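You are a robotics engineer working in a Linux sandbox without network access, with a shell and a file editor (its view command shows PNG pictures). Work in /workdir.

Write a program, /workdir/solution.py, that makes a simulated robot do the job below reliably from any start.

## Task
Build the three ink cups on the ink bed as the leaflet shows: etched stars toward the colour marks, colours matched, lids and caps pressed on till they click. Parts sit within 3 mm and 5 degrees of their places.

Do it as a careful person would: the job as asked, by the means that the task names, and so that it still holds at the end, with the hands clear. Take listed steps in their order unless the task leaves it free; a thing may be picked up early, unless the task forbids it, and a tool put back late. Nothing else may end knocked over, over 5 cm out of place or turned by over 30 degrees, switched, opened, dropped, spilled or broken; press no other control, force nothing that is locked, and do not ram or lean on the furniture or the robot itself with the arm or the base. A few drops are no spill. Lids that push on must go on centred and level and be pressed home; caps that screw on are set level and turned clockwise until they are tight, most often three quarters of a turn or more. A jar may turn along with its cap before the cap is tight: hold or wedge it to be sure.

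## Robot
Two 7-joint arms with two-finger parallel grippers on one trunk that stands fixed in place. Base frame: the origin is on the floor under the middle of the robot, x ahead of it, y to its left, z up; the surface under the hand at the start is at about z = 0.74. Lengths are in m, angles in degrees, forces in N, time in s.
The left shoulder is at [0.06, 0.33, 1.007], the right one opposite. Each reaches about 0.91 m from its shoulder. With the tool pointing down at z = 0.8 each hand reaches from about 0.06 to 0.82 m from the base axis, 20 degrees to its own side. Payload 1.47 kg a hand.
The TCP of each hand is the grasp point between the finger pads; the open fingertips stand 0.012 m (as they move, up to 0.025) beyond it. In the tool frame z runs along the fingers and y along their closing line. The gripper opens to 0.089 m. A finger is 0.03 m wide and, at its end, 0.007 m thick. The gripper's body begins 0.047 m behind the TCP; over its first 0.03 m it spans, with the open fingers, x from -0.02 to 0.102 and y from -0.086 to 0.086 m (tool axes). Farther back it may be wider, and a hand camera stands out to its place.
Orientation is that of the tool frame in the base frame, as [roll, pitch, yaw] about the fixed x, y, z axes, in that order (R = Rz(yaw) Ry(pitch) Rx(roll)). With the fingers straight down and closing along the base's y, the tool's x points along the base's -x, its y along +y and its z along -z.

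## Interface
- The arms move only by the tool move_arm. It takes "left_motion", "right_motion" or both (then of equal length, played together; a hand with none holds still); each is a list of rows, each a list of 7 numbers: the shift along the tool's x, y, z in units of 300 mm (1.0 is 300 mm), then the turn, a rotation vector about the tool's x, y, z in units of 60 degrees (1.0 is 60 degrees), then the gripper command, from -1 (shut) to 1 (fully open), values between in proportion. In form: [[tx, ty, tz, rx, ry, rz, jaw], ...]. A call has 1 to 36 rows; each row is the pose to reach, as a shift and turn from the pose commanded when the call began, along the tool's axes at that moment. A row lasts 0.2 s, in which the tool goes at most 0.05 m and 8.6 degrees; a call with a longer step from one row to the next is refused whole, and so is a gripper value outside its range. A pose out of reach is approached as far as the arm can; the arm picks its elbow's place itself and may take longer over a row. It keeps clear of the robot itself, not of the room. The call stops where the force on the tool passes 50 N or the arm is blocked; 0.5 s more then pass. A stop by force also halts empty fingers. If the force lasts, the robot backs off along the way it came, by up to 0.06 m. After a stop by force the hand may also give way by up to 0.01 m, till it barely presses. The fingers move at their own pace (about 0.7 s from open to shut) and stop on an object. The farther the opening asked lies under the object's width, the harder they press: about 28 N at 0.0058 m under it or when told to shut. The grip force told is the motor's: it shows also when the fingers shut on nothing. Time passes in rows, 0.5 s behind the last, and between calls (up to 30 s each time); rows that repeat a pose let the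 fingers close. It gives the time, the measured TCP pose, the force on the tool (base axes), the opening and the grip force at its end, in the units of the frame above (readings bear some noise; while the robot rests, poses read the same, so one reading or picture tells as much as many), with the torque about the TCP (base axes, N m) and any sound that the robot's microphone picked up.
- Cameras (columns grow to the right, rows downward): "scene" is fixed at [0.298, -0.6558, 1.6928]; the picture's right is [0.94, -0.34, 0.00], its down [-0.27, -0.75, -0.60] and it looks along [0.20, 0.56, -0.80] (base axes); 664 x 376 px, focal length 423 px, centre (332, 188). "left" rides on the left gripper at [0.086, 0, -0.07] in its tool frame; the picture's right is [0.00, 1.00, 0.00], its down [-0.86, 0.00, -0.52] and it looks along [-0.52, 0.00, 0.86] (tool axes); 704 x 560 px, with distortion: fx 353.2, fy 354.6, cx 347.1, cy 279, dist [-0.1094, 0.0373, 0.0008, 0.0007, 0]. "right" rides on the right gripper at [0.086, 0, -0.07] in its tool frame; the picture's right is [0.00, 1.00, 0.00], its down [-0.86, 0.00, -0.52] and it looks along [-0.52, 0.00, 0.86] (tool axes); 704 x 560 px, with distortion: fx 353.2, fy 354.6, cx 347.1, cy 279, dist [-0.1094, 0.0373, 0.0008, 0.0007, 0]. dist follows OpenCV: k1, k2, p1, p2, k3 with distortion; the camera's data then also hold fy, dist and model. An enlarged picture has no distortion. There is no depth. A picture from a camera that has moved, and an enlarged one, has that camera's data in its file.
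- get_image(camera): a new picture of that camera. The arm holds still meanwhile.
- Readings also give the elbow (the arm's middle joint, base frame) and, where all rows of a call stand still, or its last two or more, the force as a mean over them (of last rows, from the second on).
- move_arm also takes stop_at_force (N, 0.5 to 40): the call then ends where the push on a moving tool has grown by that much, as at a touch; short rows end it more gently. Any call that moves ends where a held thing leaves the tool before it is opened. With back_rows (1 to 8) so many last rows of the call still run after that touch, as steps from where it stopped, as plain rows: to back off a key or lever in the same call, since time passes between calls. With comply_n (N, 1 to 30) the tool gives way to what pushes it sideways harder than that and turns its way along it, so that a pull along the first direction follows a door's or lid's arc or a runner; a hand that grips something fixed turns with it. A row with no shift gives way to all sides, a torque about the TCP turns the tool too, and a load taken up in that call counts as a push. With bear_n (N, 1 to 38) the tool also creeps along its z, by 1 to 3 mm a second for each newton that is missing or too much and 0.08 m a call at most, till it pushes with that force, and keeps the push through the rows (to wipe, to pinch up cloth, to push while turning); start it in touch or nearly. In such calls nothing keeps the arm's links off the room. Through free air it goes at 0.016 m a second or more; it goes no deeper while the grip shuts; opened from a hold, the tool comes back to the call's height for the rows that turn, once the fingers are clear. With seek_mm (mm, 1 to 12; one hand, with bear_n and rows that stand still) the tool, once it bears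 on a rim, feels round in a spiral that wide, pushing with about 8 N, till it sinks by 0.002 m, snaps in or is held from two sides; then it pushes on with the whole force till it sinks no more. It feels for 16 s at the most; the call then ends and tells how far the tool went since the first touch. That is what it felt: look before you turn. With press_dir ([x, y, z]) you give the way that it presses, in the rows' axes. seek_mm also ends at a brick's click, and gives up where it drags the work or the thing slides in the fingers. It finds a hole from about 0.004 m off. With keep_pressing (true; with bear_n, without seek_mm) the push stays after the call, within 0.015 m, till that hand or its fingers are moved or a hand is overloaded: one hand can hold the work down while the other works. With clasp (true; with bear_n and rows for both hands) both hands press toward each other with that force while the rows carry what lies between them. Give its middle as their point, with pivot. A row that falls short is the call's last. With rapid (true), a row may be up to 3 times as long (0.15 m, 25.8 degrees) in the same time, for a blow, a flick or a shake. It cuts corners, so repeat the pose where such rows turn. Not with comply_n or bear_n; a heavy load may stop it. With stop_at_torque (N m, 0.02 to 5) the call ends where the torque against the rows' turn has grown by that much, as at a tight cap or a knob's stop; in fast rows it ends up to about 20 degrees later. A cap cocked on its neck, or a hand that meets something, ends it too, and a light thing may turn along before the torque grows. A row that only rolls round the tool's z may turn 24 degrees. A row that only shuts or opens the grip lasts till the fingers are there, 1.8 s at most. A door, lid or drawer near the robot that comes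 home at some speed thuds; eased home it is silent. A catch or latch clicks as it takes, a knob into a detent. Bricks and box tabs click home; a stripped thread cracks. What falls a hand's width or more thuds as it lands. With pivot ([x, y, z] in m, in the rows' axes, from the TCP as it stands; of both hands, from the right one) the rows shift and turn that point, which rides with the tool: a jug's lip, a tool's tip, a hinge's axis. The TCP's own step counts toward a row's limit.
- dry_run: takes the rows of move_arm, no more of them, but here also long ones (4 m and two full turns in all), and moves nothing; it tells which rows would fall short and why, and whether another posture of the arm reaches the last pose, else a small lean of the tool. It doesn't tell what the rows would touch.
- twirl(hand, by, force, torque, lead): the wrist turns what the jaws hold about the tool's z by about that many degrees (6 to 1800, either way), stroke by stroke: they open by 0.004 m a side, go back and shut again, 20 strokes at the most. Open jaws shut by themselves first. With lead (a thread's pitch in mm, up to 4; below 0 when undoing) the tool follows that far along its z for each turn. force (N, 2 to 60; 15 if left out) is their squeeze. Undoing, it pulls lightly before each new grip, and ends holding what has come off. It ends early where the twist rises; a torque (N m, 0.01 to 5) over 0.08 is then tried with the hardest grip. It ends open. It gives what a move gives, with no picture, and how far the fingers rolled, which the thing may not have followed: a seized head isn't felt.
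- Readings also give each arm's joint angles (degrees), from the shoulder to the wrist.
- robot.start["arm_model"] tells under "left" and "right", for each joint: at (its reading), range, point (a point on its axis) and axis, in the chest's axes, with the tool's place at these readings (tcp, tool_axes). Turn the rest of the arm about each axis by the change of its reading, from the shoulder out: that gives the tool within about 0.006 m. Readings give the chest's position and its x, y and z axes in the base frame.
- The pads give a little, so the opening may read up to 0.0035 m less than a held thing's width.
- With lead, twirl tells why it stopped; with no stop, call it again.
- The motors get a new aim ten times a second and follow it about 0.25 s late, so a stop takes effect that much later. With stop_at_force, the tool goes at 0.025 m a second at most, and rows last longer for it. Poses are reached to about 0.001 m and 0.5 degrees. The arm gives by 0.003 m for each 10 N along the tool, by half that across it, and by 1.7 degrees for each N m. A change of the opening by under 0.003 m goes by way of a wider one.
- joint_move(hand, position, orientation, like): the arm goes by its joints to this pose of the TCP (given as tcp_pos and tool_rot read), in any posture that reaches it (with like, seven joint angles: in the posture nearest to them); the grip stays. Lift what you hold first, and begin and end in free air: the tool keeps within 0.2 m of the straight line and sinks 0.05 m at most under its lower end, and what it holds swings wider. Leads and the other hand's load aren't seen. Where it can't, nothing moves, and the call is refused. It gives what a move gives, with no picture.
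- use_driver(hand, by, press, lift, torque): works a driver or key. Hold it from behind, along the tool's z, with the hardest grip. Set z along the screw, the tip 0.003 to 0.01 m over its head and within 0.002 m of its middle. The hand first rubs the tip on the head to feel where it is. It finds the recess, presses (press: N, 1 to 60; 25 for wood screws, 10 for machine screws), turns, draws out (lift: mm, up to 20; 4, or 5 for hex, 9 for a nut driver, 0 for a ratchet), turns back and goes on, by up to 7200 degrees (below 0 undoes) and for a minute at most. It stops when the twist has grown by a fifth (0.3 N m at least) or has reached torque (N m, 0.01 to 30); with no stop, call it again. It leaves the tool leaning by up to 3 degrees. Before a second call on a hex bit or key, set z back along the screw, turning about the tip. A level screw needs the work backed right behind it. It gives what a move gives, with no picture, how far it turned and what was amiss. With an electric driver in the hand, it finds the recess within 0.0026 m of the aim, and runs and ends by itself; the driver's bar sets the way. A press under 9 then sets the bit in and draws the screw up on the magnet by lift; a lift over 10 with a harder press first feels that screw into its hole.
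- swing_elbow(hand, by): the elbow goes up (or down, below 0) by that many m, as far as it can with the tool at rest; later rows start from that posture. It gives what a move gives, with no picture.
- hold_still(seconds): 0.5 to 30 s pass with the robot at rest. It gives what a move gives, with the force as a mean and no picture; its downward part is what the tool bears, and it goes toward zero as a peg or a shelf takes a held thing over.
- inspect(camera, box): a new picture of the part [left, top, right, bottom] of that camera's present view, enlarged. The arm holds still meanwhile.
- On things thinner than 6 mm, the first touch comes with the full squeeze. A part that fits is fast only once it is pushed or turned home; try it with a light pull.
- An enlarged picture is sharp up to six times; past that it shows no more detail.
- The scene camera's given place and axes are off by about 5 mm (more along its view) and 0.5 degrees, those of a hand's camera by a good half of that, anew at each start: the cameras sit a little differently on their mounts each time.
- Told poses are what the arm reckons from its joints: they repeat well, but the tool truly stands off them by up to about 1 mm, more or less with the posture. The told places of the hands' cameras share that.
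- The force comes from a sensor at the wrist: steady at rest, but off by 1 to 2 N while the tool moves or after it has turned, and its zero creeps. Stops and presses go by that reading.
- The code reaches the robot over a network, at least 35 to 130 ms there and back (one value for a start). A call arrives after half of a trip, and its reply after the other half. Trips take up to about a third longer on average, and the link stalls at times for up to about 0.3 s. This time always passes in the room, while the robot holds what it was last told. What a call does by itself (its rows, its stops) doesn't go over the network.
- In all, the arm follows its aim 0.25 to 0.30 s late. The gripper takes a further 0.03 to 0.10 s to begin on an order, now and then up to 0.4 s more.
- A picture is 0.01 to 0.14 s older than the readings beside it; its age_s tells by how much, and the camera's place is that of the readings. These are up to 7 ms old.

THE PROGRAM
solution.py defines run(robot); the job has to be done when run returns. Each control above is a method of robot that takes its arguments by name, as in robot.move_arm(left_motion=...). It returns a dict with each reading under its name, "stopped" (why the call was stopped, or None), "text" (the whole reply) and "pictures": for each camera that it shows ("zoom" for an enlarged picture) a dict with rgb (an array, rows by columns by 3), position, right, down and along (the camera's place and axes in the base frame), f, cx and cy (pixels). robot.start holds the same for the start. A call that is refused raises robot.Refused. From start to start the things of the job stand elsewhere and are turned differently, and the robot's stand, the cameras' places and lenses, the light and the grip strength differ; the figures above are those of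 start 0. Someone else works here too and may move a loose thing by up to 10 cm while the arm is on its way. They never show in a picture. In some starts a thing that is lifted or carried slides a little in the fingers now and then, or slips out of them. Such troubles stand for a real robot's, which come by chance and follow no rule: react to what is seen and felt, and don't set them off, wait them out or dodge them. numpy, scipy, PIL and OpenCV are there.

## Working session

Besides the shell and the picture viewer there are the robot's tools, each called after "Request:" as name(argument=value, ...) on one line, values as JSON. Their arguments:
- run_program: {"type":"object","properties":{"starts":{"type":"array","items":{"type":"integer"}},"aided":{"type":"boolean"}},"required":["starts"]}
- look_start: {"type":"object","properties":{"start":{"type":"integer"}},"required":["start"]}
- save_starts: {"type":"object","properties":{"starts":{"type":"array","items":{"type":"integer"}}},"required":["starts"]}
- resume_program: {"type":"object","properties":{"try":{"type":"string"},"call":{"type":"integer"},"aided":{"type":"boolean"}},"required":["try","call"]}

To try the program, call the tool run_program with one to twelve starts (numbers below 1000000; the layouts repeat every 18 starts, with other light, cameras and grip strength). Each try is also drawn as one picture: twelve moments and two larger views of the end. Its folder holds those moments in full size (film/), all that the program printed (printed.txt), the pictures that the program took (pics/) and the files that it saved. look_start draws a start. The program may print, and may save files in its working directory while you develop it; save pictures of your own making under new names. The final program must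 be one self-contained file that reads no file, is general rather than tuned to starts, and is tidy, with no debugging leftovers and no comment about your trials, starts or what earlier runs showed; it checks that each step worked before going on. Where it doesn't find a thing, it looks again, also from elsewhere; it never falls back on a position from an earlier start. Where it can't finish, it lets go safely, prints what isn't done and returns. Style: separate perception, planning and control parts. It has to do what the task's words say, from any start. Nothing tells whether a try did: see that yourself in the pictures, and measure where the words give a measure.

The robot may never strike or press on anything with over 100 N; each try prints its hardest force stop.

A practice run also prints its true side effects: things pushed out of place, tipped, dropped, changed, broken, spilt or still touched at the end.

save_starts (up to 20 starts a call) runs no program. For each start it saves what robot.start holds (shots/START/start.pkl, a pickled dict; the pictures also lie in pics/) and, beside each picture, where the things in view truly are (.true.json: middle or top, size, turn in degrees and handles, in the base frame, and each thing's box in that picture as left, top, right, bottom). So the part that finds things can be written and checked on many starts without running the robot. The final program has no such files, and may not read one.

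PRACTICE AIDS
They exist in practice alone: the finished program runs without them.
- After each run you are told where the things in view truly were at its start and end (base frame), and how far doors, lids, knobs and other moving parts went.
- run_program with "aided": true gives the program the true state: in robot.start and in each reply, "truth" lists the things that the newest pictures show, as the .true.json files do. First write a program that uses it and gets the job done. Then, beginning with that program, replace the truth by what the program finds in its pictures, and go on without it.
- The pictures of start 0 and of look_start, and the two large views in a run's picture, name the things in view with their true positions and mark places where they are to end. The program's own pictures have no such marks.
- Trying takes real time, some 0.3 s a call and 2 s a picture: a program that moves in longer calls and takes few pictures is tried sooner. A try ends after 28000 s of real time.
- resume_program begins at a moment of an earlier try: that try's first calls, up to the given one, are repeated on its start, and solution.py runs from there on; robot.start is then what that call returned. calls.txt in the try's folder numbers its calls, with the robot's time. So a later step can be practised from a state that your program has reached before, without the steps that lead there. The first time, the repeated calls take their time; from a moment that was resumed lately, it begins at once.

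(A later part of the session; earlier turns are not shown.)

View /tmp/m.png

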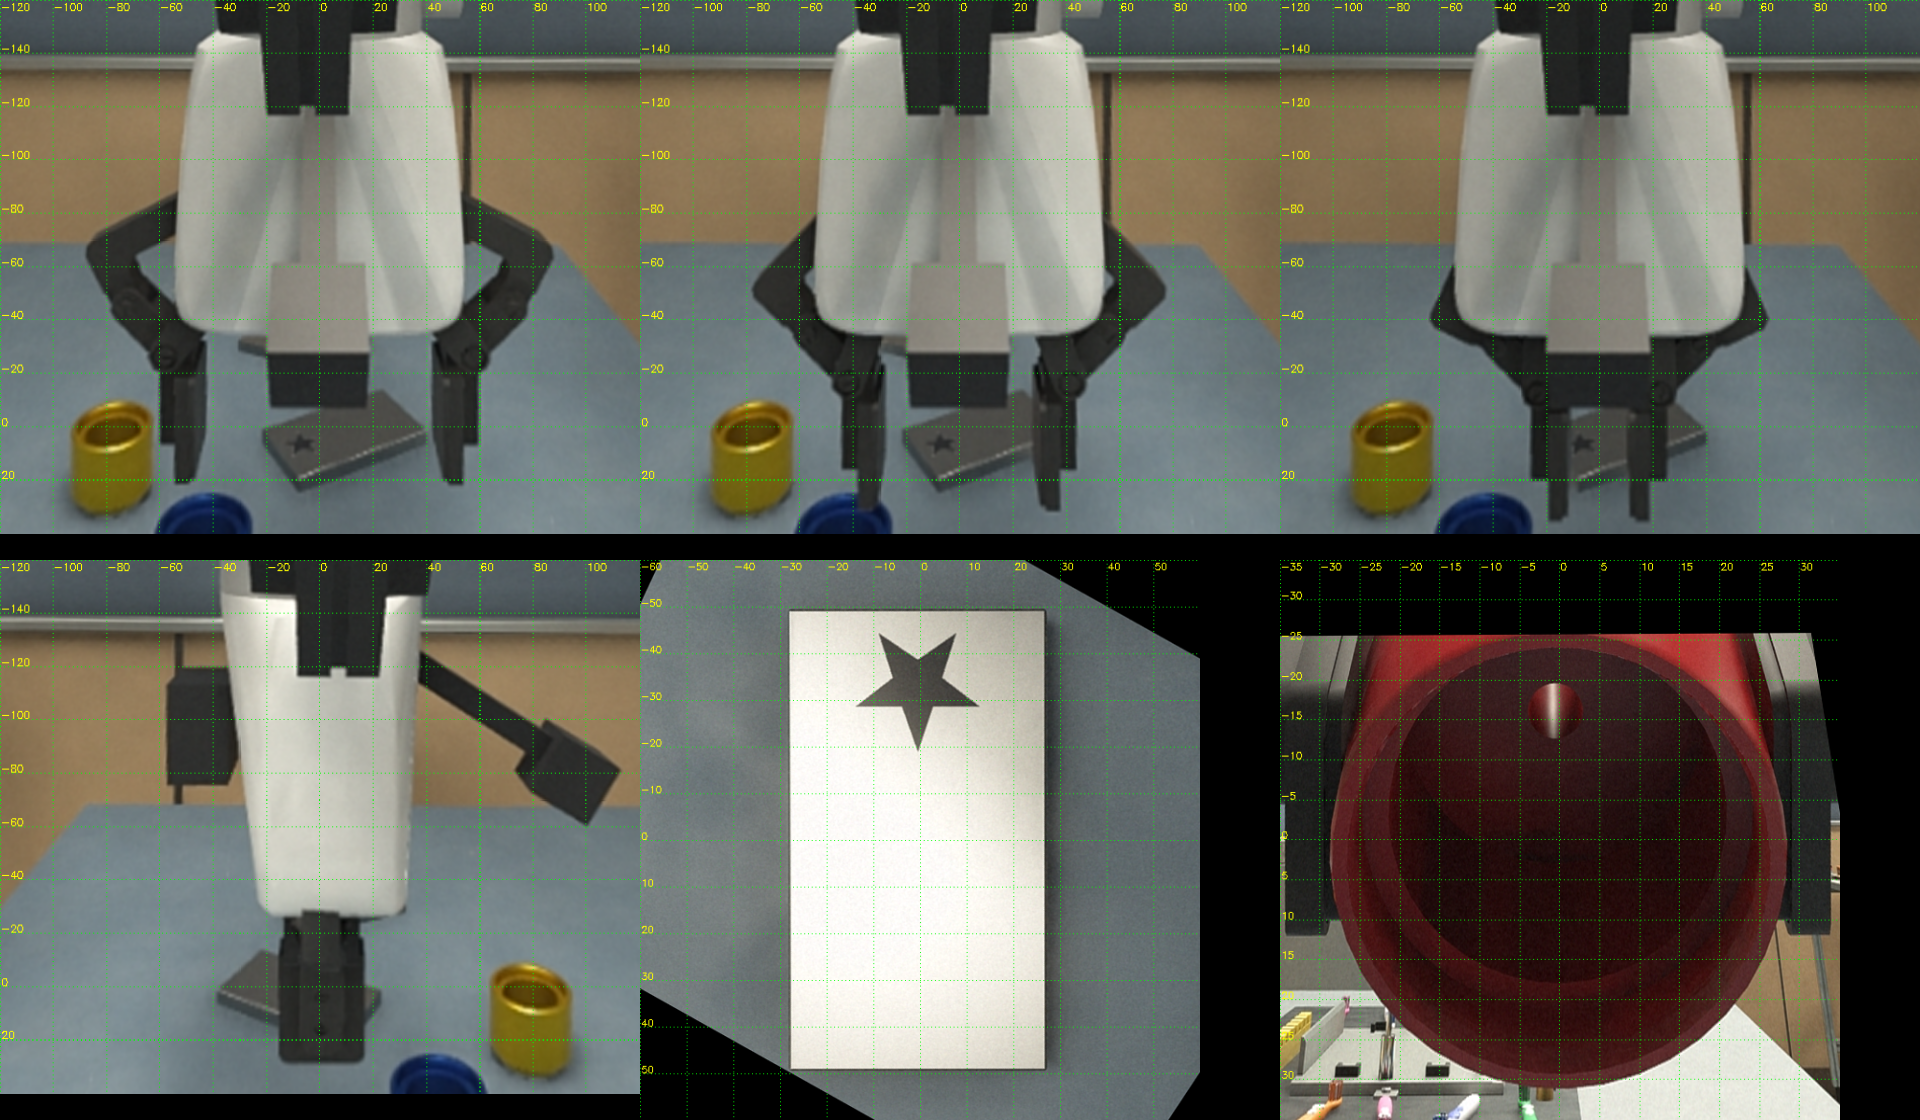

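```bash
cd /workdir; ls -la . dev runs shots | head -100; cat dev/base3.py
```

```text
.:
total 36
drwxr-xr-x  7 agent agent 4096 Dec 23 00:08 .
drwxr-xr-x 22 root  root  4096 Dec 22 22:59 ..
drwxr-xr-x  2 agent agent 4096 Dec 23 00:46 dev
drwxr-xr-x  2 agent agent 4096 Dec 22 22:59 pics
drwxr-xr-x 10 agent agent 4096 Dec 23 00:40 runs
drwxr-xr-x 20 agent agent 4096 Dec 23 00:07 shots
-rw-r--r--  1 agent agent 6858 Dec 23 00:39 solution.py
drwxr-xr-x  3 agent agent 4096 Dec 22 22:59 start0

dev:
total 56
drwxr-xr-x 2 agent agent 4096 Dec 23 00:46 .
drwxr-xr-x 7 agent agent 4096 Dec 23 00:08 ..
-rw-r--r-- 1 agent agent 2914 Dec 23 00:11 base.py
-rw-r--r-- 1 agent agent 2827 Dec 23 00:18 base2.py
-rw-r--r-- 1 agent agent 4263 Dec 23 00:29 base3.py
-rw-r--r-- 1 agent agent 1488 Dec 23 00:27 cal0.npy
-rw-r--r-- 1 agent agent 3188 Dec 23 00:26 calbed.py
-rw-r--r-- 1 agent agent 2751 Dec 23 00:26 fit0.py
-rw-r--r-- 1 agent agent 1497 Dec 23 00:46 g3.py
-rw-r--r-- 1 agent agent  744 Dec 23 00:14 mont.py
-rw-r--r-- 1 agent agent 2892 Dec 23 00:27 prof.py
-rw-r--r-- 1 agent agent 3771 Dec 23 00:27 prof2.py
-rw-r--r-- 1 agent agent  998 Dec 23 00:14 tools.py

runs:
total 40
drwxr-xr-x 10 agent agent 4096 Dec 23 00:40 .
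drwxr-xr-x  7 agent agent 4096 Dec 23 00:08 ..
drwxr-xr-x  3 agent agent 4096 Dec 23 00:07 002_start1
drwxr-xr-x  4 agent agent 4096 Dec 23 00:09 003_start0
drwxr-xr-x  4 agent agent 4096 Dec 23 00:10 004_start0
drwxr-xr-x  4 agent agent 4096 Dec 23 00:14 005_start0
drwxr-xr-x  4 agent agent 4096 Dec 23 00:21 006_start0
drwxr-xr-x  4 agent agent 4096 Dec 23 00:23 007_start0
drwxr-xr-x  4 agent agent 4096 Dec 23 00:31 008_start10
drwxr-xr-x  4 agent agent 4096 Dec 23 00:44 009_start0

shots:
total 80
drwxr-xr-x 20 agent agent 4096 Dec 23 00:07 .
drwxr-xr-x  7 agent agent 4096 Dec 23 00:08 ..
drwxr-xr-x  3 agent agent 4096 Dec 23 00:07 0
drwxr-xr-x  3 agent agent 4096 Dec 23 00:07 1
drwxr-xr-x  3 agent agent 4096 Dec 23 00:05 10
drwxr-xr-x  3 agent agent 4096 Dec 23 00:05 11
drwxr-xr-x  3 agent agent 4096 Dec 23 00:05 12
drwxr-xr-x  3 agent agent 4096 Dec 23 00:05 13
drwxr-xr-x  3 agent agent 4096 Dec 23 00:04 14
drwxr-xr-x  3 agent agent 4096 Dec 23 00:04 15
drwxr-xr-x  3 agent agent 4096 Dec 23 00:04 16
drwxr-xr-x  3 agent agent 4096 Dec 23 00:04 17
drwxr-xr-x  3 agent agent 4096 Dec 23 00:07 2
drwxr-xr-x  3 agent agent 4096 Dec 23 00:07 3
drwxr-xr-x  3 agent agent 4096 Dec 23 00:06 4
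drwxr-xr-x  3 agent agent 4096 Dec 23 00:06 5
drwxr-xr-x  3 agent agent 4096 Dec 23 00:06 6
drwxr-xr-x  3 agent agent 4096 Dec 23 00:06 7
drwxr-xr-x  3 agent agent 4096 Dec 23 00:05 8
drwxr-xr-x  3 agent agent 4096 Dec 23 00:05 9
import numpy as np, cv2, pickle, time
from scipy.spatial.transform import Rotation
np.set_printoptions(suppress=True, linewidth=200)
FLIP = np.diag([1., -1., -1.])
def attitude(az, tilt=0., roll=0.):
    return Rotation.from_euler('ZXY', [az, roll, -tilt], degrees=True).as_matrix() @ FLIP
CAM = np.array([86, 0, -70.]); ALONG = np.array([-0.517, 0, 0.856])
def ext(w): return 25.0 - 55 + np.sqrt(55**2 - ((w - 18) / 2) ** 2)
def stretch(side, q):
    z = attitude(*q[3:])[:, 2]; d = np.array([60, 330 * side, 1007]) - (np.array(q[:3]) - 247 * z)
    h = d @ z; return np.hypot(np.linalg.norm(d - h * z) - 76, h)
class Arm:
    def __init__(s, robot, hand):
        s.r, s.h = robot, hand
        s.side = 1 if hand == 'left' else -1
        s.cmd = np.array([0, 0, 0, -180. * s.side, 0, 0]); s.jaw = 1.0
        s.read(robot.start); s.cmd = s.pose.copy(); s.truth = robot.start.get('truth')
    def read(s, rep):
        s.rep = rep
        s.p = np.array(rep[s.h + '_tcp_pos']) * 1000; s.R = Rotation.from_euler('xyz', rep[s.h + '_tool_rot'], degrees=True).as_matrix()
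        a, r, t = Rotation.from_matrix(s.R @ FLIP).as_euler('ZXY', degrees=True)
        a += 360 * round((s.cmd[3] - a) / 360)
        s.pose = np.r_[s.p, a, -t, r]
        s.F = np.array(rep[s.h + '_contact_force']); s.w = rep[s.h + '_grip_width'] * 1000
    def go(s, *goals, w=None, step=45, turn=7.5, **kw):
        if w is not None: s.jaw = float(np.clip(w / 44.4 - 1, -1, 1))
        path = []; a = s.cmd
        for g in goals:
            g = np.r_[g, a[len(g):]]
            n = int(max(1, np.ceil(np.linalg.norm((g - a)[:3]) / step), np.ceil(np.linalg.norm((g - a)[3:]) / turn)))
            path += [a + (g - a) * k / n for k in range(1, n + 1)]; a = g
        while path:
            part, path = path[:36], path[36:]; R = attitude(*s.cmd[3:]); a = s.cmd
            rows = [list(R.T @ (q[:3] - a[:3]) / 300) + list(Rotation.from_matrix(R.T @ attitude(*q[3:])).as_rotvec(degrees=True) / 60) + [s.jaw] for q in part]
            s.cmd = part[-1]
            if 'press_dir' in kw: kw['press_dir'] = list(R.T @ np.array([0, 0, -1.]))
            rep = s.r.move_arm(**{s.h + '_motion': rows}, **kw)
            s.read(rep)
            if rep['stopped']:
                d = (s.cmd - a)[:3]; k = (s.p - a[:3]) @ d / max(d @ d, 1e-9); s.cmd = a + (s.cmd - a) * k; break
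            elif np.linalg.norm(s.p - s.cmd[:3]) > 6 or 'bear_n' in kw: s.cmd = s.pose.copy()
        return rep
    def up(s, dz, **kw): return s.go(s.cmd + [0, 0, dz, 0, 0, 0], **kw)
    def grip(s, w): return s.go(s.cmd, w=w)
    def aim(s, P, az, tilt, dist, roll=0):
        R = attitude(az, tilt, roll)
        return np.r_[np.array(P) - R @ (CAM + dist * ALONG), az, tilt, roll]
    def shot(s, name, box=None, cam=None):
        cam = cam or s.h
        rep = s.r.get_image(camera=cam) if box is None else s.r.inspect(camera=cam, box=box)
        pic = rep['pictures'][cam if box is None else 'zoom']; s.truth = rep.get('truth')
        pic['rep'] = {k: v for k, v in s.rep.items() if k not in ('pictures', 'truth')}; pic['hand'] = s.h; pic['box'] = box; pic['truth'] = s.truth
        keep(name, pic); return pic
    def thing(s, name, near):
        T = s.truth['things'] if isinstance(s.truth, dict) else s.truth
        return min((t for t in T if t['name'] == name), key=lambda t: np.linalg.norm(np.array(t['centre'][:2]) * 1000 - near[:2]))
    def say(s, tag=''):
        extra = [l[:170] for l in s.rep['text'].split('\n') if not l.startswith(('left_', 'right_', 'chest', 'clock')) and 'joints allow' not in l]
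        print(tag, s.h, np.round(s.pose, 1), 'dev', np.round((s.pose - s.cmd)[:3], 1), 'F', s.F, 'T', s.rep[s.h + '_wrist_torque'], 'w %.1f' % s.w, s.rep[s.h + '_gripper_force'], extra, [k for k in s.rep if not k.startswith(('left', 'right', 'chest', 'clock', 'text', 'stopped', 'truth', 'pictures'))])
def keep(name, pic):
    cv2.imwrite(name + '.png', pic['rgb'][:, :, ::-1])
    pickle.dump(pic, open(name + '.pkl', 'wb'))
def grasp(c, base, tip, w, az, tilt):
    R = attitude(az, tilt); s = np.sin(np.radians(tilt)); rise = min(2.5, 15 * s); k = 15 - rise / max(s, 1e-6) if s > 0 else 0
    return np.r_[np.array([c[0], c[1], base + tip + rise]) - R @ [-k, 0, ext(w)], az, tilt, 0]
```

```bash
cd /workdir; cat dev/fit0.py; cat dev/calbed.py; cat dev/tools.py; cat dev/mont.py
```

```text
import sys; sys.path.insert(0,'/workdir/dev')
import numpy as np, cv2, pickle
from scipy.spatial.transform import Rotation
from scipy.optimize import least_squares
from mont import mont
np.set_printoptions(suppress=True, linewidth=200, precision=3)
def load(f): return pickle.load(open(f,'rb'))
def rv(v): return Rotation.from_rotvec(v).as_matrix()
class View:
    def __init__(s,pic):
        s.pic=pic; s.A=Rotation.from_matrix(np.array([pic['right'],pic['down'],pic['along']]).T).as_matrix(); s.p=np.array(pic['position'])*1000
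        s.im=cv2.GaussianBlur(pic['rgb'].astype(np.float32),(0,0),0.6); s.m=np.zeros(6); s.k=np.zeros(3)
    def cam(s): return s.A@rv(np.radians(s.m[3:])), s.p+s.A@s.m[:3]
    def proj(s,P):
        A,p=s.cam(); d=(P-p)@A; x,y=d[:,0]/d[:,2],d[:,1]/d[:,2]; pic=s.pic
        if 'dist' in pic:
            k1,k2,p1,p2,k3=pic['dist']; r=x*x+y*y; g=1+k1*r+k2*r*r
            x,y=x*g+2*p1*x*y+p2*(r+2*x*x),y*g+p1*(r+2*y*y)+2*p2*x*y
        return np.c_[pic['cx']+pic['f']*x*(1+s.k[2]/100)+s.k[0]-0.5,pic['cy']+pic.get('fy',pic['f'])*y*(1+s.k[2]/100)+s.k[1]-0.5]
    def match(s,P,T,reach,pol=None,mask=None):
        uv=s.proj(P); t=s.proj(P+T*0.1)-uv; t/=np.linalg.norm(t,axis=1)[:,None]; n=np.c_[-t[:,1],t[:,0]]
        o=np.arange(-reach-1.5,reach+1.6,0.5)
        prof=0
        for a in (-1.5,0,1.5):
            g=(uv[:,None]+n[:,None]*o[None,:,None]+a*t[:,None]).astype(np.float32)
            prof=prof+cv2.remap(s.im,g[...,0],g[...,1],cv2.INTER_CUBIC)/3
        d=prof[:,2:]-prof[:,:-2]; g=np.linalg.norm(d,axis=2); o=o[1:-1]
        if pol is not None: g=g*(d.sum(2)*pol[:,None]>=0)
        pk=(g[:,1:-1]>=g[:,2:])&(g[:,1:-1]>g[:,:-2])
        sc=pk*g[:,1:-1]*np.exp(-0.5*(o[1:-1]/(0.6*reach))**2)
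        k=sc.argmax(1)+1; i=np.arange(len(P)); a,b,c=g[i,k-1],g[i,k],g[i,k+1]
        off=o[k]+0.25*(a-c)/np.minimum(a-2*b+c,-1e-6)
        h,w=s.im.shape[:2]
        ok=(sc.max(1)>2.5)&(uv[:,0]>5)&(uv[:,0]<w-5)&(uv[:,1]>5)&(uv[:,1]<h-5)
        return uv+n*off[:,None],n,ok*b/(b+8)
    def draw(s,P,scale=2,crop=True):
        im=cv2.resize(s.pic['rgb'][:,:,::-1],None,fx=scale,fy=scale,interpolation=cv2.INTER_CUBIC)
        for u in (s.proj(P)+0.5)*scale-0.5: cv2.circle(im,tuple(int(x*16) for x in np.clip(u,-1e4,1e4)),12,(0,255,0),-1,cv2.LINE_AA,4)
        return im
def seg(a,b,n):
    a,b=np.array(a,float),np.array(b,float); k=(np.arange(n)+1)/(n+1)
    return a+(b-a)*k[:,None], np.tile((b-a)/np.linalg.norm(b-a),(n,1))
def rect(x0,x1,y0,y1,z,nx,ny):
    c=[(x0,y0,z),(x1,y0,z),(x1,y1,z),(x0,y1,z)]
    return [seg(c[i],c[(i+1)%4],nx if i%2==0 else ny) for i in range(4)]
def cat(L): return np.vstack([a for a,b in L]),np.vstack([b for a,b in L])
def place(P,q): return P@rv([0,0,np.radians(q[3])]).T+q[:3]
from fit0 import *
names='pitch mx0 mx1 my fh xi xo yi yo bx0 bx1 by'.split()
g0=np.array([88,-73.1,-59,24,4,50.7,53.4,28.7,31.4,-77.5,65.5,157.3])
def bed(g,camp):
    pitch,mx0,mx1,my,fh,xi,xo,yi,yo,bx0,bx1,by=g; L=[]; use=[]; pol=[]
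    def add(items,u,p):
        for it,uu in zip(items,u if isinstance(u,list) else [u]*len(items)):
            L.append(it); use.append(np.full(len(it[0]),uu)); pol.append(np.full(len(it[0]),p))
    for k in (-1,0,1):
        y=k*pitch
        add(rect(mx0,mx1,y-my,y+my,0.1,3,8),True,-1)
        for s in (-1,1):
            x0,x1=sorted((s*xi,s*xo))
            r=rect(x0,x1,y-26,y+26,fh,1,8); add([r[1],r[3]],[camp[0]<x1,camp[0]>x0],-1)
            x0,x1=sorted((s*31,s*50))
            for t in (-1,1):
                y0,y1=sorted((y+t*yi,y+t*yo)); r=rect(x0,x1,y0,y1,fh,4,1); add([r[0],r[2]],[camp[1]>y0,camp[1]<y1],-1)
    add(rect(bx0,bx1,-by,by,-0.3,10,20),[camp[1]>-by,camp[0]<bx1,camp[1]<by,camp[0]>bx0],1)
    return cat(L)+(np.concatenate(use),np.concatenate(pol))
if __name__=='__main__':
    d='/workdir/runs/006_start0/'
    V=[];meta=[]
    for hi,h in enumerate(('right','left')):
        for k in range(11):
            for z,n in enumerate(('cal','calz')): V.append(View(load(d+'%s_%s_%d.pkl'%(n,h,k)))); meta.append((hi,k,z))
    # x: geometry, bed pose per hand, mount per hand, zoom offsets, per view errors
    x=np.r_[g0,[650,0,754.5,0]*2,np.zeros(12),np.zeros(6),np.zeros(22*6)]
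    def setv(x,i):
        hi,k,z=meta[i]; v=V[i]; v.m=x[20+6*hi:26+6*hi]; v.k=x[32+3*z:35+3*z]*[z,z,1]
        e=x[38+6*(hi*11+k):44+6*(hi*11+k)]; q=x[12+4*hi:16+4*hi]
        P,T,use,pol=bed(x[:12],v.p-q[:3])
        P=place(P,q); P=(P-q[:3])@rv(np.radians(e[3:])).T+q[:3]+e[:3]
        return v,P,place(T,q)-q[:3],use,pol
    for reach in (10,6,3,2):
        M=[]
        for i in range(len(V)):
            v,P,T,use,pol=setv(x,i); u,n,w=v.match(P,T,reach*(1.6 if meta[i][2] else 1),pol); M.append((u,n,w*use))
        def rview(x,i):
            v,P,T,use,pol=setv(x,i); u,n,w=M[i]; return ((v.proj(P)-u)*n).sum(1)*w
        for it in range(3):
            H=np.zeros((len(x),len(x))); b=np.zeros(len(x)); allr=[]
            for i in range(len(V)):
                hi,k,z=meta[i]; r=rview(x,i); idx=list(range(12))+list(range(12+4*hi,16+4*hi))+list(range(20+6*hi,26+6*hi))+list(range(32+3*z,35+3*z))+list(range(38+6*(hi*11+k),44+6*(hi*11+k)))
                J=np.array([(rview(x+0.01*np.eye(len(x))[j],i)-r)/0.01 for j in idx]).T
                w=1/(1+(r/(reach*0.12))**2)/0.3**2; allr.append(r[M[i][2]>0])
                H[np.ix_(idx,idx)]+=J.T@(J*w[:,None]); b[idx]+=J.T@(r*w)
            sig=np.r_[np.full(12,0.01 if reach>6 else 3),np.full(8,50),[4,4,4,.5,.5,.5]*2,[.001,.001,.001]*2,[.25,.25,.25,.05,.05,.05]*22]; x0=np.r_[g0,x[12:20],np.zeros(len(x)-20)]
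            x=x-np.linalg.solve(H+np.diag(1/sig**2),b+(x-x0)/sig**2)
        print(reach,np.median(np.abs(np.concatenate(allr))))
    print(dict(zip(names,x[:12].round(2).tolist()))); print(x[12:20],'\n',x[20:32].reshape(2,6),x[32:38]); print(x[38:].reshape(-1,6))
    np.save('/workdir/dev/cal0.npy',x)
    v,P,T,use,pol=setv(x,13); cv2.imwrite('/tmp/m.png',v.draw(P[use]))
import sys; sys.path.insert(0,'/workdir/dev')
from base import *
from mont import mont
def load(f): return pickle.load(open(f,'rb'))
def ortho(pic,c,half,z,res,grid=0.01):
    hx,hy=(half,half) if np.isscalar(half) else half
    xs=c[0]+hx-np.arange(int(2*hx/res))*res; ys=c[1]+hy-np.arange(int(2*hy/res))*res
    X,Y=np.meshgrid(xs,ys,indexing='ij')
    uv=proj(pic,np.c_[X.ravel(),Y.ravel(),np.full(X.size,z)]).reshape(X.shape+(2,)).astype(np.float32)
    im=cv2.remap(np.ascontiguousarray(pic['rgb'][:,:,::-1]),uv[...,0],uv[...,1],cv2.INTER_LINEAR)
    if grid:
        for g in np.arange(np.ceil(xs[-1]/grid),xs[0]/grid):
            r=int(round((xs[0]-g*grid)/res)); cv2.line(im,(0,r),(8,r),(0,255,0)); cv2.putText(im,'%d'%round(g*grid*1000),(10,r+4),0,0.35,(0,255,0))
        for g in np.arange(np.ceil(ys[-1]/grid),ys[0]/grid):
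            r=int(round((ys[0]-g*grid)/res)); cv2.line(im,(r,0),(r,8),(0,255,0)); cv2.putText(im,'%d'%round(g*grid*1000),(r-10,20),0,0.35,(0,255,0))
    return im
import sys, cv2, numpy as np
def mont(files, cols=3, w=660, out='/tmp/m.png', h=None):
    ims=[]
    h = h or int(w*0.8)
    for f in files:
        a=cv2.imread(f) if isinstance(f,str) else f
        s=min(w/a.shape[1],h/a.shape[0]); a=cv2.resize(a,None,fx=s,fy=s,interpolation=cv2.INTER_AREA)
        b=np.zeros((h,w,3),np.uint8); b[:min(h,a.shape[0]),:min(w,a.shape[1])]=a[:h,:w]
        if isinstance(f,str): cv2.putText(b,f.split('/')[-1],(5,15),0,0.5,(0,255,255),1)
        ims.append(b)
    while len(ims)%cols: ims.append(np.zeros((h,w,3),np.uint8))
    cv2.imwrite(out,np.vstack([np.hstack(ims[i:i+cols]) for i in range(0,len(ims),cols)]))
if __name__=='__main__':
    mont(sys.argv[4:],int(sys.argv[2]),int(sys.argv[3]),sys.argv[1])
```

```bash
cd /workdir; ls runs/009_start0 runs/005_start0 runs/008_start10 runs/006_start0 | grep -v pkl | tr '\n' ' '; ls shots/0 shots/0/pics; cat shots/0/pics/*scene.true.json | head -c 5000; cat runs/009_start0/printed.txt | head -c 9000
```

```text
runs/005_start0: barrel0.png barrel0_z.png barrel1.png barrel1_z.png barrel2.png barrel2_z.png bed0.png bed0_z.png bed1.png bed1_z.png bed2.png bed2_z.png calls.txt cap0.png cap0_z.png cap1.png cap1_z.png core0.png core0_z.png core1.png core1_z.png film film.png frame0.png frame0_z.png frame1.png frame1_z.png lid0.png lid0_z.png lid1.png lid1_z.png pics pin.png pin_z.png plate0.png plate0_z.png plate1.png plate1_z.png plate2.png plate2_z.png printed.txt ring0.png ring0_z.png ring1.png ring1_z.png ring2.png ring2_z.png shut.png shut_z.png solution.py  runs/006_start0: cal_left_0.png cal_left_1.png cal_left_10.png cal_left_2.png cal_left_3.png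 cal_left_4.png cal_left_5.png cal_left_6.png cal_left_7.png cal_left_8.png cal_left_9.png cal_right_0.png cal_right_1.png cal_right_10.png cal_right_2.png cal_right_3.png cal_right_4.png cal_right_5.png cal_right_6.png cal_right_7.png cal_right_8.png cal_right_9.png calls.txt calz_left_0.png calz_left_1.png calz_left_10.png calz_left_2.png calz_left_3.png calz_left_4.png calz_left_5.png calz_left_6.png calz_left_7.png calz_left_8.png calz_left_9.png calz_right_0.png calz_right_1.png calz_right_10.png calz_right_2.png calz_right_3.png calz_right_4.png calz_right_5.png calz_right_6.png calz_right_7.png calz_right_8.png calz_right_9.png film film.png grip_-90_-10.png grip_-90_-5.png grip_-90_10.png grip_-90_3.png grip_0_-10.png grip_0_-5.png grip_0_10.png grip_0_3.png pics printed.txt solution.py  runs/008_start10: a0.png a1.png a2.png a3.png a4.png a5.png a6.png a7.png b0.png b1.png b2.png b3.png b4.png b5.png b6.png b7.png calls.txt film film.png pics printed.txt solution.py  runs/009_start0: barrel_after.png barrel_held.png barrel_hover.png barrel_in.png barrel_side.png barrel_under.png calls.txt cap_after.png cap_held.png cap_hover.png cap_in.png cap_side.png cap_under.png core_after.png core_held.png core_hover.png core_in.png core_side.png core_under.png done.png film film.png lid_after.png lid_held.png lid_hover.png lid_in.png lid_side.png lid_under.png pics plate_after.png plate_held.png plate_hover.png plate_in.png printed.txt ring_after.png ring_held.png ring_hover.png ring_in.png solution.py shots/0:
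pics
start.pkl

shots/0/pics:
000_left.json
000_left.png
000_left.true.json
000_right.json
000_right.png
000_right.true.json
000_scene.json
000_scene.png
000_scene.true.json
{"time_s": 0.0, "things": [{"name": "etched plate", "centre": [0.513, 0.462, 0.745], "size": [0.056, 0.1, 0.01], "yaw": 113.0, "tilt": 0, "foot_top_z": [0.74, 0.75]}, {"name": "etched plate", "centre": [0.483, 0.337, 0.745], "size": [0.056, 0.1, 0.01], "yaw": 61.0, "tilt": 0, "foot_top_z": [0.74, 0.75]}, {"name": "etched plate", "centre": [0.438, 0.101, 0.745], "size": [0.056, 0.1, 0.01], "yaw": -124.0, "tilt": 0, "foot_top_z": [0.74, 0.75], "box": [267, 162, 306, 185]}, {"name": "cup frame", "centre": [0.797, -0.166, 0.75], "size": [0.308, 0.072, 0.02], "yaw": 90.0, "tilt": 0, "foot_top_z": [0.74, 0.76], "box": [406, 166, 486, 265]}, {"name": "doctor ring", "centre": [0.83, 0.184, 0.746], "size": [0.05, 0.05, 0.013], "yaw": -160.0, "tilt": 0, "foot_top_z": [0.74, 0.753], "box": [390, 114, 407, 128]}, {"name": "doctor ring", "centre": [0.918, 0.402, 0.746], "size": [0.05, 0.05, 0.013], "yaw": 39.0, "tilt": 0, "foot_top_z": [0.74, 0.753], "box": [387, 67, 402, 79]}, {"name": "doctor ring", "centre": [0.774, 0.279, 0.746], "size": [0.05, 0.05, 0.013], "yaw": 115.0, "tilt": 0, "foot_top_z": [0.74, 0.753], "box": [363, 99, 378, 112]}, {"name": "cup barrel", "centre": [0.766, 0.07, 0.761], "size": [0.05, 0.05, 0.043], "yaw": -151.0, "tilt": 0, "foot_top_z": [0.74, 0.783], "box": [387, 137, 406, 157]}, {"name": "cup barrel", "centre": [0.559, 0.205, 0.761], "size": [0.05, 0.05, 0.043], "yaw": 109.0, "tilt": 0, "foot_top_z": [0.74, 0.783]}, {"name": "cup barrel", "centre": [0.629, 0.288, 0.761], "size": [0.05, 0.05, 0.043], "yaw": 113.0, "tilt": 0, "foot_top_z": [0.74, 0.783], "box": [327, 100, 336, 116]},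 {"name": "magnet core", "centre": [0.429, -0.125, 0.767], "size": [0.041, 0.041, 0.054], "yaw": 79.0, "tilt": 0, "foot_top_z": [0.74, 0.794], "box": [299, 225, 315, 244]}, {"name": "magnet core", "centre": [0.554, 0.058, 0.767], "size": [0.041, 0.041, 0.054], "yaw": -145.0, "tilt": 0, "foot_top_z": [0.74, 0.794], "box": [323, 160, 337, 178]}, {"name": "magnet core", "centre": [0.368, -0.271, 0.767], "size": [0.041, 0.041, 0.054], "yaw": -131.0, "tilt": 0, "foot_top_z": [0.74, 0.794], "box": [292, 284, 310, 304]}, {"name": "cup lid", "centre": [0.491, -0.249, 0.755], "size": [0.057, 0.057, 0.03], "yaw": -110.0, "tilt": 0, "foot_top_z": [0.74, 0.77], "box": [336, 259, 360, 285]}, {"name": "cup lid", "centre": [0.703, -0.474, 0.755], "size": [0.057, 0.057, 0.03], "yaw": -33.0, "tilt": 0, "foot_top_z": [0.74, 0.77], "box": [460, 316, 489, 345]}, {"name": "cup lid", "centre": [0.595, -0.387, 0.755], "size": [0.057, 0.057, 0.03], "yaw": 125.0, "tilt": 0, "foot_top_z": [0.74, 0.77], "box": [399, 297, 426, 324]}]}grip left [483.1 337.4 763.5 -28.9   0.2  -0.1] dev [-0.2 -0.1 -0.3] F [ 0.1  0.  -1.2] T [0.03, -0.26, -0.01] w 55.9 27.6 [] []
lifted left [482.9 337.6 900.1 -28.9  -0.   -0.1] dev [-0.4  0.1  0.1] F [-0.2 -0.3 -5.4] T [0.05, -0.02, -0.02] w 55.9 27.1 [] []
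plate goal [ 650.4    0.   778.2 -180.     0.     0. ]
hover left [ 651.6   -0.5  789.4 -179.8    0.1    0. ] dev [ 1.2 -0.5  1.2] F [-0.1  0.2 -3.8] T [-0.04, -0.01, 0.0] w 55.9 28.1 [] []
  push 4 left [ 652.    -0.5  783.6 -179.8   -0.1   -0.1] dev [ 1.6 -0.5  0. ] F [ 0.   0.2 -2.9] T [-0.01, -0.1, 0.02] w 55.9 27.8 ["stopped in row 6 (left hand): the force on the tool changed by as much as was asked; the commanded pose now lies on the row's line, as far along as the tool got"] []
open left [ 651.     0.   782.4 -179.8   -0.1   -0.1] dev [ 0.6  0.  -1.2] F [ 0.   0.  -0.2] T [0.01, -0.01, -0.01] w 67.5 0.1 [] []
grip left [773.5 280.  769.3   0.   20.    0.1] dev [ 0.2  0.4 -0.3] F [-0.6 -0.9 -1.6] T [0.16, -0.16, 0.02] w 50.0 28.1 [] []
lifted left [773.9 279.6 898.4   0.1  20.    0.2] dev [ 0.6  0.  -1.6] F [-0.5 -0.7 -2.3] T [0.12, -0.16, 0.01] w 50.0 28.0 [] []
ring goal [669.9   0.  794.    0.   20.    0. ]
hover left [671.   -0.1 803.6   0.   20.    0.1] dev [ 1.1 -0.1 -0.4] F [-0.3 -0.8 -1.9] T [0.14, -0.11, 0.03] w 50.0 27.6 [] []
  push 4 left [670.9  -0.4 798.3   0.   20.    0.1] dev [ 1.  -0.4  0. ] F [-0.5  0.3  0.7] T [-0.06, -0.07, -0.02] w 50.0 28.2 ["stopped in row 6 (left hand): the force on the tool changed by as much as was asked; the commanded pose now lies on the row's line, as far along as the tool got"] []
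open left [670.4   0.9 798.1   0.   20.    0.1] dev [ 0.5  0.9 -0.2] F [0.  0.  0.2] T [0.0, 0.01, 0.0] w 62.1 0.1 [] []
grip left [629.7 289.1 786.8  -0.1  -0.   -0.1] dev [ 0.3  0.5 -0. ] F [0.  0.2 0. ] T [-0.04, -0.02, -0.01] w 50.0 28.1 [] []
lifted left [628.6 289.1 898.9  -0.1  -0.2   0. ] dev [-0.8  0.5 -1.1] F [-0.3  0.2 -1.5] T [-0.03, -0.05, 0.0] w 50.0 27.6 [] []
viewer right [520.5 -45.5 973.  -90.  -59.2  -0.2] dev [0.5 0.2 0.8] F [ 0.7  0.2 -0.5] T [0.05, 0.05, 0.07] w 88.8 0.1 [] []
barrel goal [670.4   0.  818.2   0.    0.    0. ]
hover left [670.4   0.3 839.9  -0.   -0.1   0.2] dev [ 0.   0.3 -0.3] F [ 0.2  0.  -1.2] T [0.03, 0.04, 0.0] w 50.0 28.1 [] []
  push 4 left [670.9   0.2 826.4   0.   -0.    0.2] dev [0.5 0.2 0. ] F [0.  0.  0.1] T [0.02, 0.0, 0.0] w 50.0 27.5 ["stopped in row 10 (left hand): the force on the tool changed by as much as was asked; the commanded pose now lies on the row's line, as far along as the tool got"] []
  push 8 left [671.5   0.1 820.9   0.   -0.    0.2] dev [1.1 0.1 0. ] F [0.2 0.2 0.9] T [-0.02, -0.01, 0.0] w 50.0 27.7 ["stopped in row 6 (left hand): the force on the tool changed by as much as was asked; the commanded pose now lies on the row's line, as far along as the tool got"] []
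open left [670.6   0.4 821.1   0.   -0.    0.2] dev [0.2 0.4 0.2] F [ 0.2 -0.1 -0.1] T [0.01, 0.02, -0.01] w 62.4 0.0 [] []
grip right [ 429.5 -123.6  805.2    0.2    0.2    0.1] dev [ 0.1  0.7 -0. ] F [ 0.4 -0.5 -0.4] T [-0.01, 0.07, -0.01] w 11.9 28.3 [] []
lifted right [ 428.8 -123.6  900.6    0.2    0.2    0.1] dev [-0.6  0.7  0.6] F [ 0.2  0.6 -1.8] T [-0.1, 0.04, -0.01] w 11.9 27.5 [] []
viewer left [519.7  45.7 961.7  89.9 -59.    0. ] dev [-0.3 -0.  -0.5] F [-0.2  0.1  0.3] T [0.01, -0.04, 0.03] w 62.4 0.1 [] []
core goal [670.5   1.  838.4   0.    0.    0. ]
hover right [670.    2.4 884.9   0.3   0.3   0.1] dev [-0.5  1.4  1.5] F [ 0.5 -0.2 -1.6] T [0.03, 0.08, -0.01] w 11.9 28.0 [] []
  push 4 right [670.5   3.1 848.3   0.3   0.3   0.1] dev [0.  2.2 0. ] F [-0.2 -0.1  0.2] T [-0.03, -0.01, 0.01] w 11.9 28.2 ["stopped in row 22 (right hand): the force on the tool changed by as much as was asked; the commanded pose now lies on the row's line, as far along as the tool got"] []
open right [670.5   3.2 848.3   0.3   0.3   0.1] dev [0.  2.2 0. ] F [-0.1  0.2 -0.2] T [-0.03, -0.04, 0.01] w 24.3 0.1 [] []
grip right [ 491.1 -246.3  766.     0.3    0.4   -0.1] dev [ 0.1  1.3 -0.7] F [-0.1  0.5  2.6] T [-0.13, 0.02, 0.0] w 56.7 27.9 [] []
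lifted right [ 490.7 -246.4  898.9    0.2    0.2    0.2] dev [-0.3  1.2 -1.1] F [-0.1 -0.1 -0.5] T [0.01, -0.02, 0.01] w 56.7 27.9 [] []
viewer left [520.1  46.1 981.6  89.9 -59.1   0.2] dev [ 0.1  0.4 -0.6] F [-0.3 -0.2  0.1] T [0.03, -0.05, 0.05] w 62.4 0.1 [] []
lid goal [670.5   1.  834.4   0.    0.    0. ]
hover right [670.1   2.  864.    0.1   0.3   0. ] dev [-0.4  1.  -0.4] F [ 0.   0.4 -0.4] T [-0.06, 0.0, 0.01] w 56.7 27.5 [] []
  push 4 right [670.6   2.8 844.9   0.1   0.4   0.1] dev [0.1 1.8 0. ] F [0.3 0.2 0.6] T [-0.01, -0.02, -0.01] w 56.7 28.0 ["stopped in row 13 (right hand): the force on the tool changed by as much as was asked; the commanded pose now lies on the row's line, as far along as the tool got"] []
  push 6 right [670.9   3.  844.3   0.    0.4   0.1] dev [0.4 2.  0. ] F [-0.2 -0.1  0.3] T [0.01, -0.06, 0.0] w 56.7 27.9 ["stopped in row 5 (right hand): the force on the tool changed by as much as was asked; the commanded pose now lies on the row's line, as far along as the tool got"] []
  push 8 right [670.5   3.3 844.2   0.1   0.4   0.1] dev [0.  2.3 0. ] F [-0.1  0.2  0.7] T [-0.03, -0.04, 0.0] w 56.7 27.5 ["stopped in row 5 (right hand): the force on the tool changed by as much as was asked; the commanded pose now lies on the row's line, as far along as the tool got"] []
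  push 10 right [671.1   3.3 844.2  -0.    0.4  -0. ] dev [0.6 2.3 0. ] F [-0.2 -0.4  0.7] T [0.02, -0.02, 0.0] w 56.7 27.9 ["stopped in row 5 (right hand): the force on the tool changed by as much as was asked; the commanded pose now lies on the row's line, as far along as the tool got"] []
  push 10 right [671.    3.3 844.2  -0.1   0.3   0. ] dev [0.5 2.3 0. ] F [-0.7 -0.3  1.4] T [-0.04, -0.03, -0.02] w 56.7 27.7 ["stopped in row 5 (right hand): the force on the tool changed by as much as was asked; the commanded pose now lies on the row's line, as far along as the tool got"] []
open right [669.7   2.6 844.1  -0.1   0.3   0. ] dev [-0.8  1.6 -0.1] F [ 0.1  0.2 -0.3] T [-0.03, 0.02, 0.0] w 68.9 0.0 [] []
grip right [ 687.8 -391.5  766.5    0.2    0.1    0.2] dev [ 0.8  2.5 -1.8] F [0.  0.3 0.1] T [-0.04, 0.01, 0.0] w 0.0 22.0 [] []
lifted right [ 687.3 -391.7  898.3    0.3    0.1    0.2] dev [ 0.3  2.3 -1.7] F [ 0.   0.1 -0.4] T [-0.01, 0.0, 0.0] w 0.0 23.2 [] []
viewer left [519.8  46.1 976.6  90.  -58.9   0.1] dev [-0.2  0.4 -0.6] F [-0.9 -0.4  0.1] T [0.03, -0.08, 0.11] w 62.4 0.0 [] []
cap goal [670.5   1.  859.    0.    0.    0. ]
hover right [669.7   2.4 881.2   0.2   0.3   0.2] dev [-0.8  1.4  0.2] F [0.1 0.1 0.1] T [-0.02, 0.02, -0.01] w 0.0 22.9 [] []
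  push 3 right [671.1   2.5 870.6   0.2   0.3   0.2] dev [0.6 1.6 0. ] F [ 0.1 -0.8  1.2] T [0.04, 0.01, 0.01] w 0.0 21.9 ["stopped in row 8 (right hand): the force on the tool changed by as much as was asked; the commanded pose now lies on the row's line, as far along as the tool got"] []
  push 5 right [671.    3.  870.5   0.2   0.3   0.2] dev [0.5 2.  0. ] F [-0.1 -0.1  1.2] T [-0.06, 0.01, 0.01] w 0.0 21.8 ["stopped in row 4 (right hand): the force on the tool changed by as much as was asked; the commanded pose now lies on the row's line, as far along as the tool got"] []
  push 6 right [670.8   3.3 870.4   0.2   0.5   0.4] dev [0.3 2.3 0. ] F [-0.6 -0.6  1.5] T [0.0, -0.03, -0.01] w 0.0 22.5 ["stopped in row 5 (right hand): the force on the tool changed by as much as was asked; the commanded pose now lies on the row's line, as far along as the tool got"] []
  push 8 right [671.    3.3 870.4   0.3   0.3   0.3] dev [0.5 2.3 0. ] F [-0.2 -0.4  1.8] T [-0.01, 0.04, 0.01] w 0.0 22.2 ["stopped in row 6 (right hand): the force on the tool changed by as much as was asked; the commanded pose now lies on the row's line, as far along as the tool got"] []
open right [670.5   2.7 868.4   0.3   0.3   0.3] dev [ 0.   1.8 -2. ] F [0.2 0.1 0. ] T [-0.01, 0.04, 0.01] w 30.0 0.0 [] []
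```

View /workdir/start0/pics/000_scene.png

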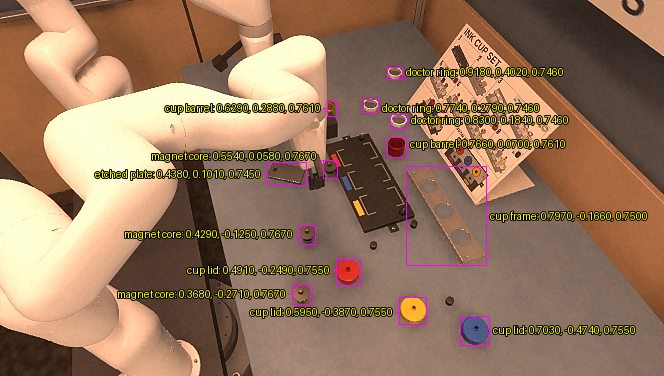

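```bash
cd /workdir; ls runs/004_start0; python3 dev/mont.py /tmp/m1.png 4 480 runs/009_start0/{plate,ring,barrel,core,lid}_{held,hover,in,after}.png; python3 dev/mont.py /tmp/m2.png 4 480 runs/009_start0/{barrel,core,lid}_{side,under}.png runs/009_start0/done.png runs/008_start10/a{1,3,5,7}.png  runs/008_start10/b7.png
```

```text
calls.txt
film
film.png
leaf.pkl
leaf.png
leaf_all.pkl
leaf_all.png
leaf_z0.pkl
leaf_z0.png
leaf_z1.pkl
leaf_z1.png
leaf_z10.pkl
leaf_z10.png
leaf_z11.pkl
leaf_z11.png
leaf_z2.pkl
leaf_z2.png
leaf_z3.pkl
leaf_z3.png
leaf_z4.pkl
leaf_z4.png
leaf_z5.pkl
leaf_z5.png
leaf_z6.pkl
leaf_z6.png
leaf_z7.pkl
leaf_z7.png
leaf_z8.pkl
leaf_z8.png
leaf_z9.pkl
leaf_z9.png
pics
printed.txt
solution.py
```

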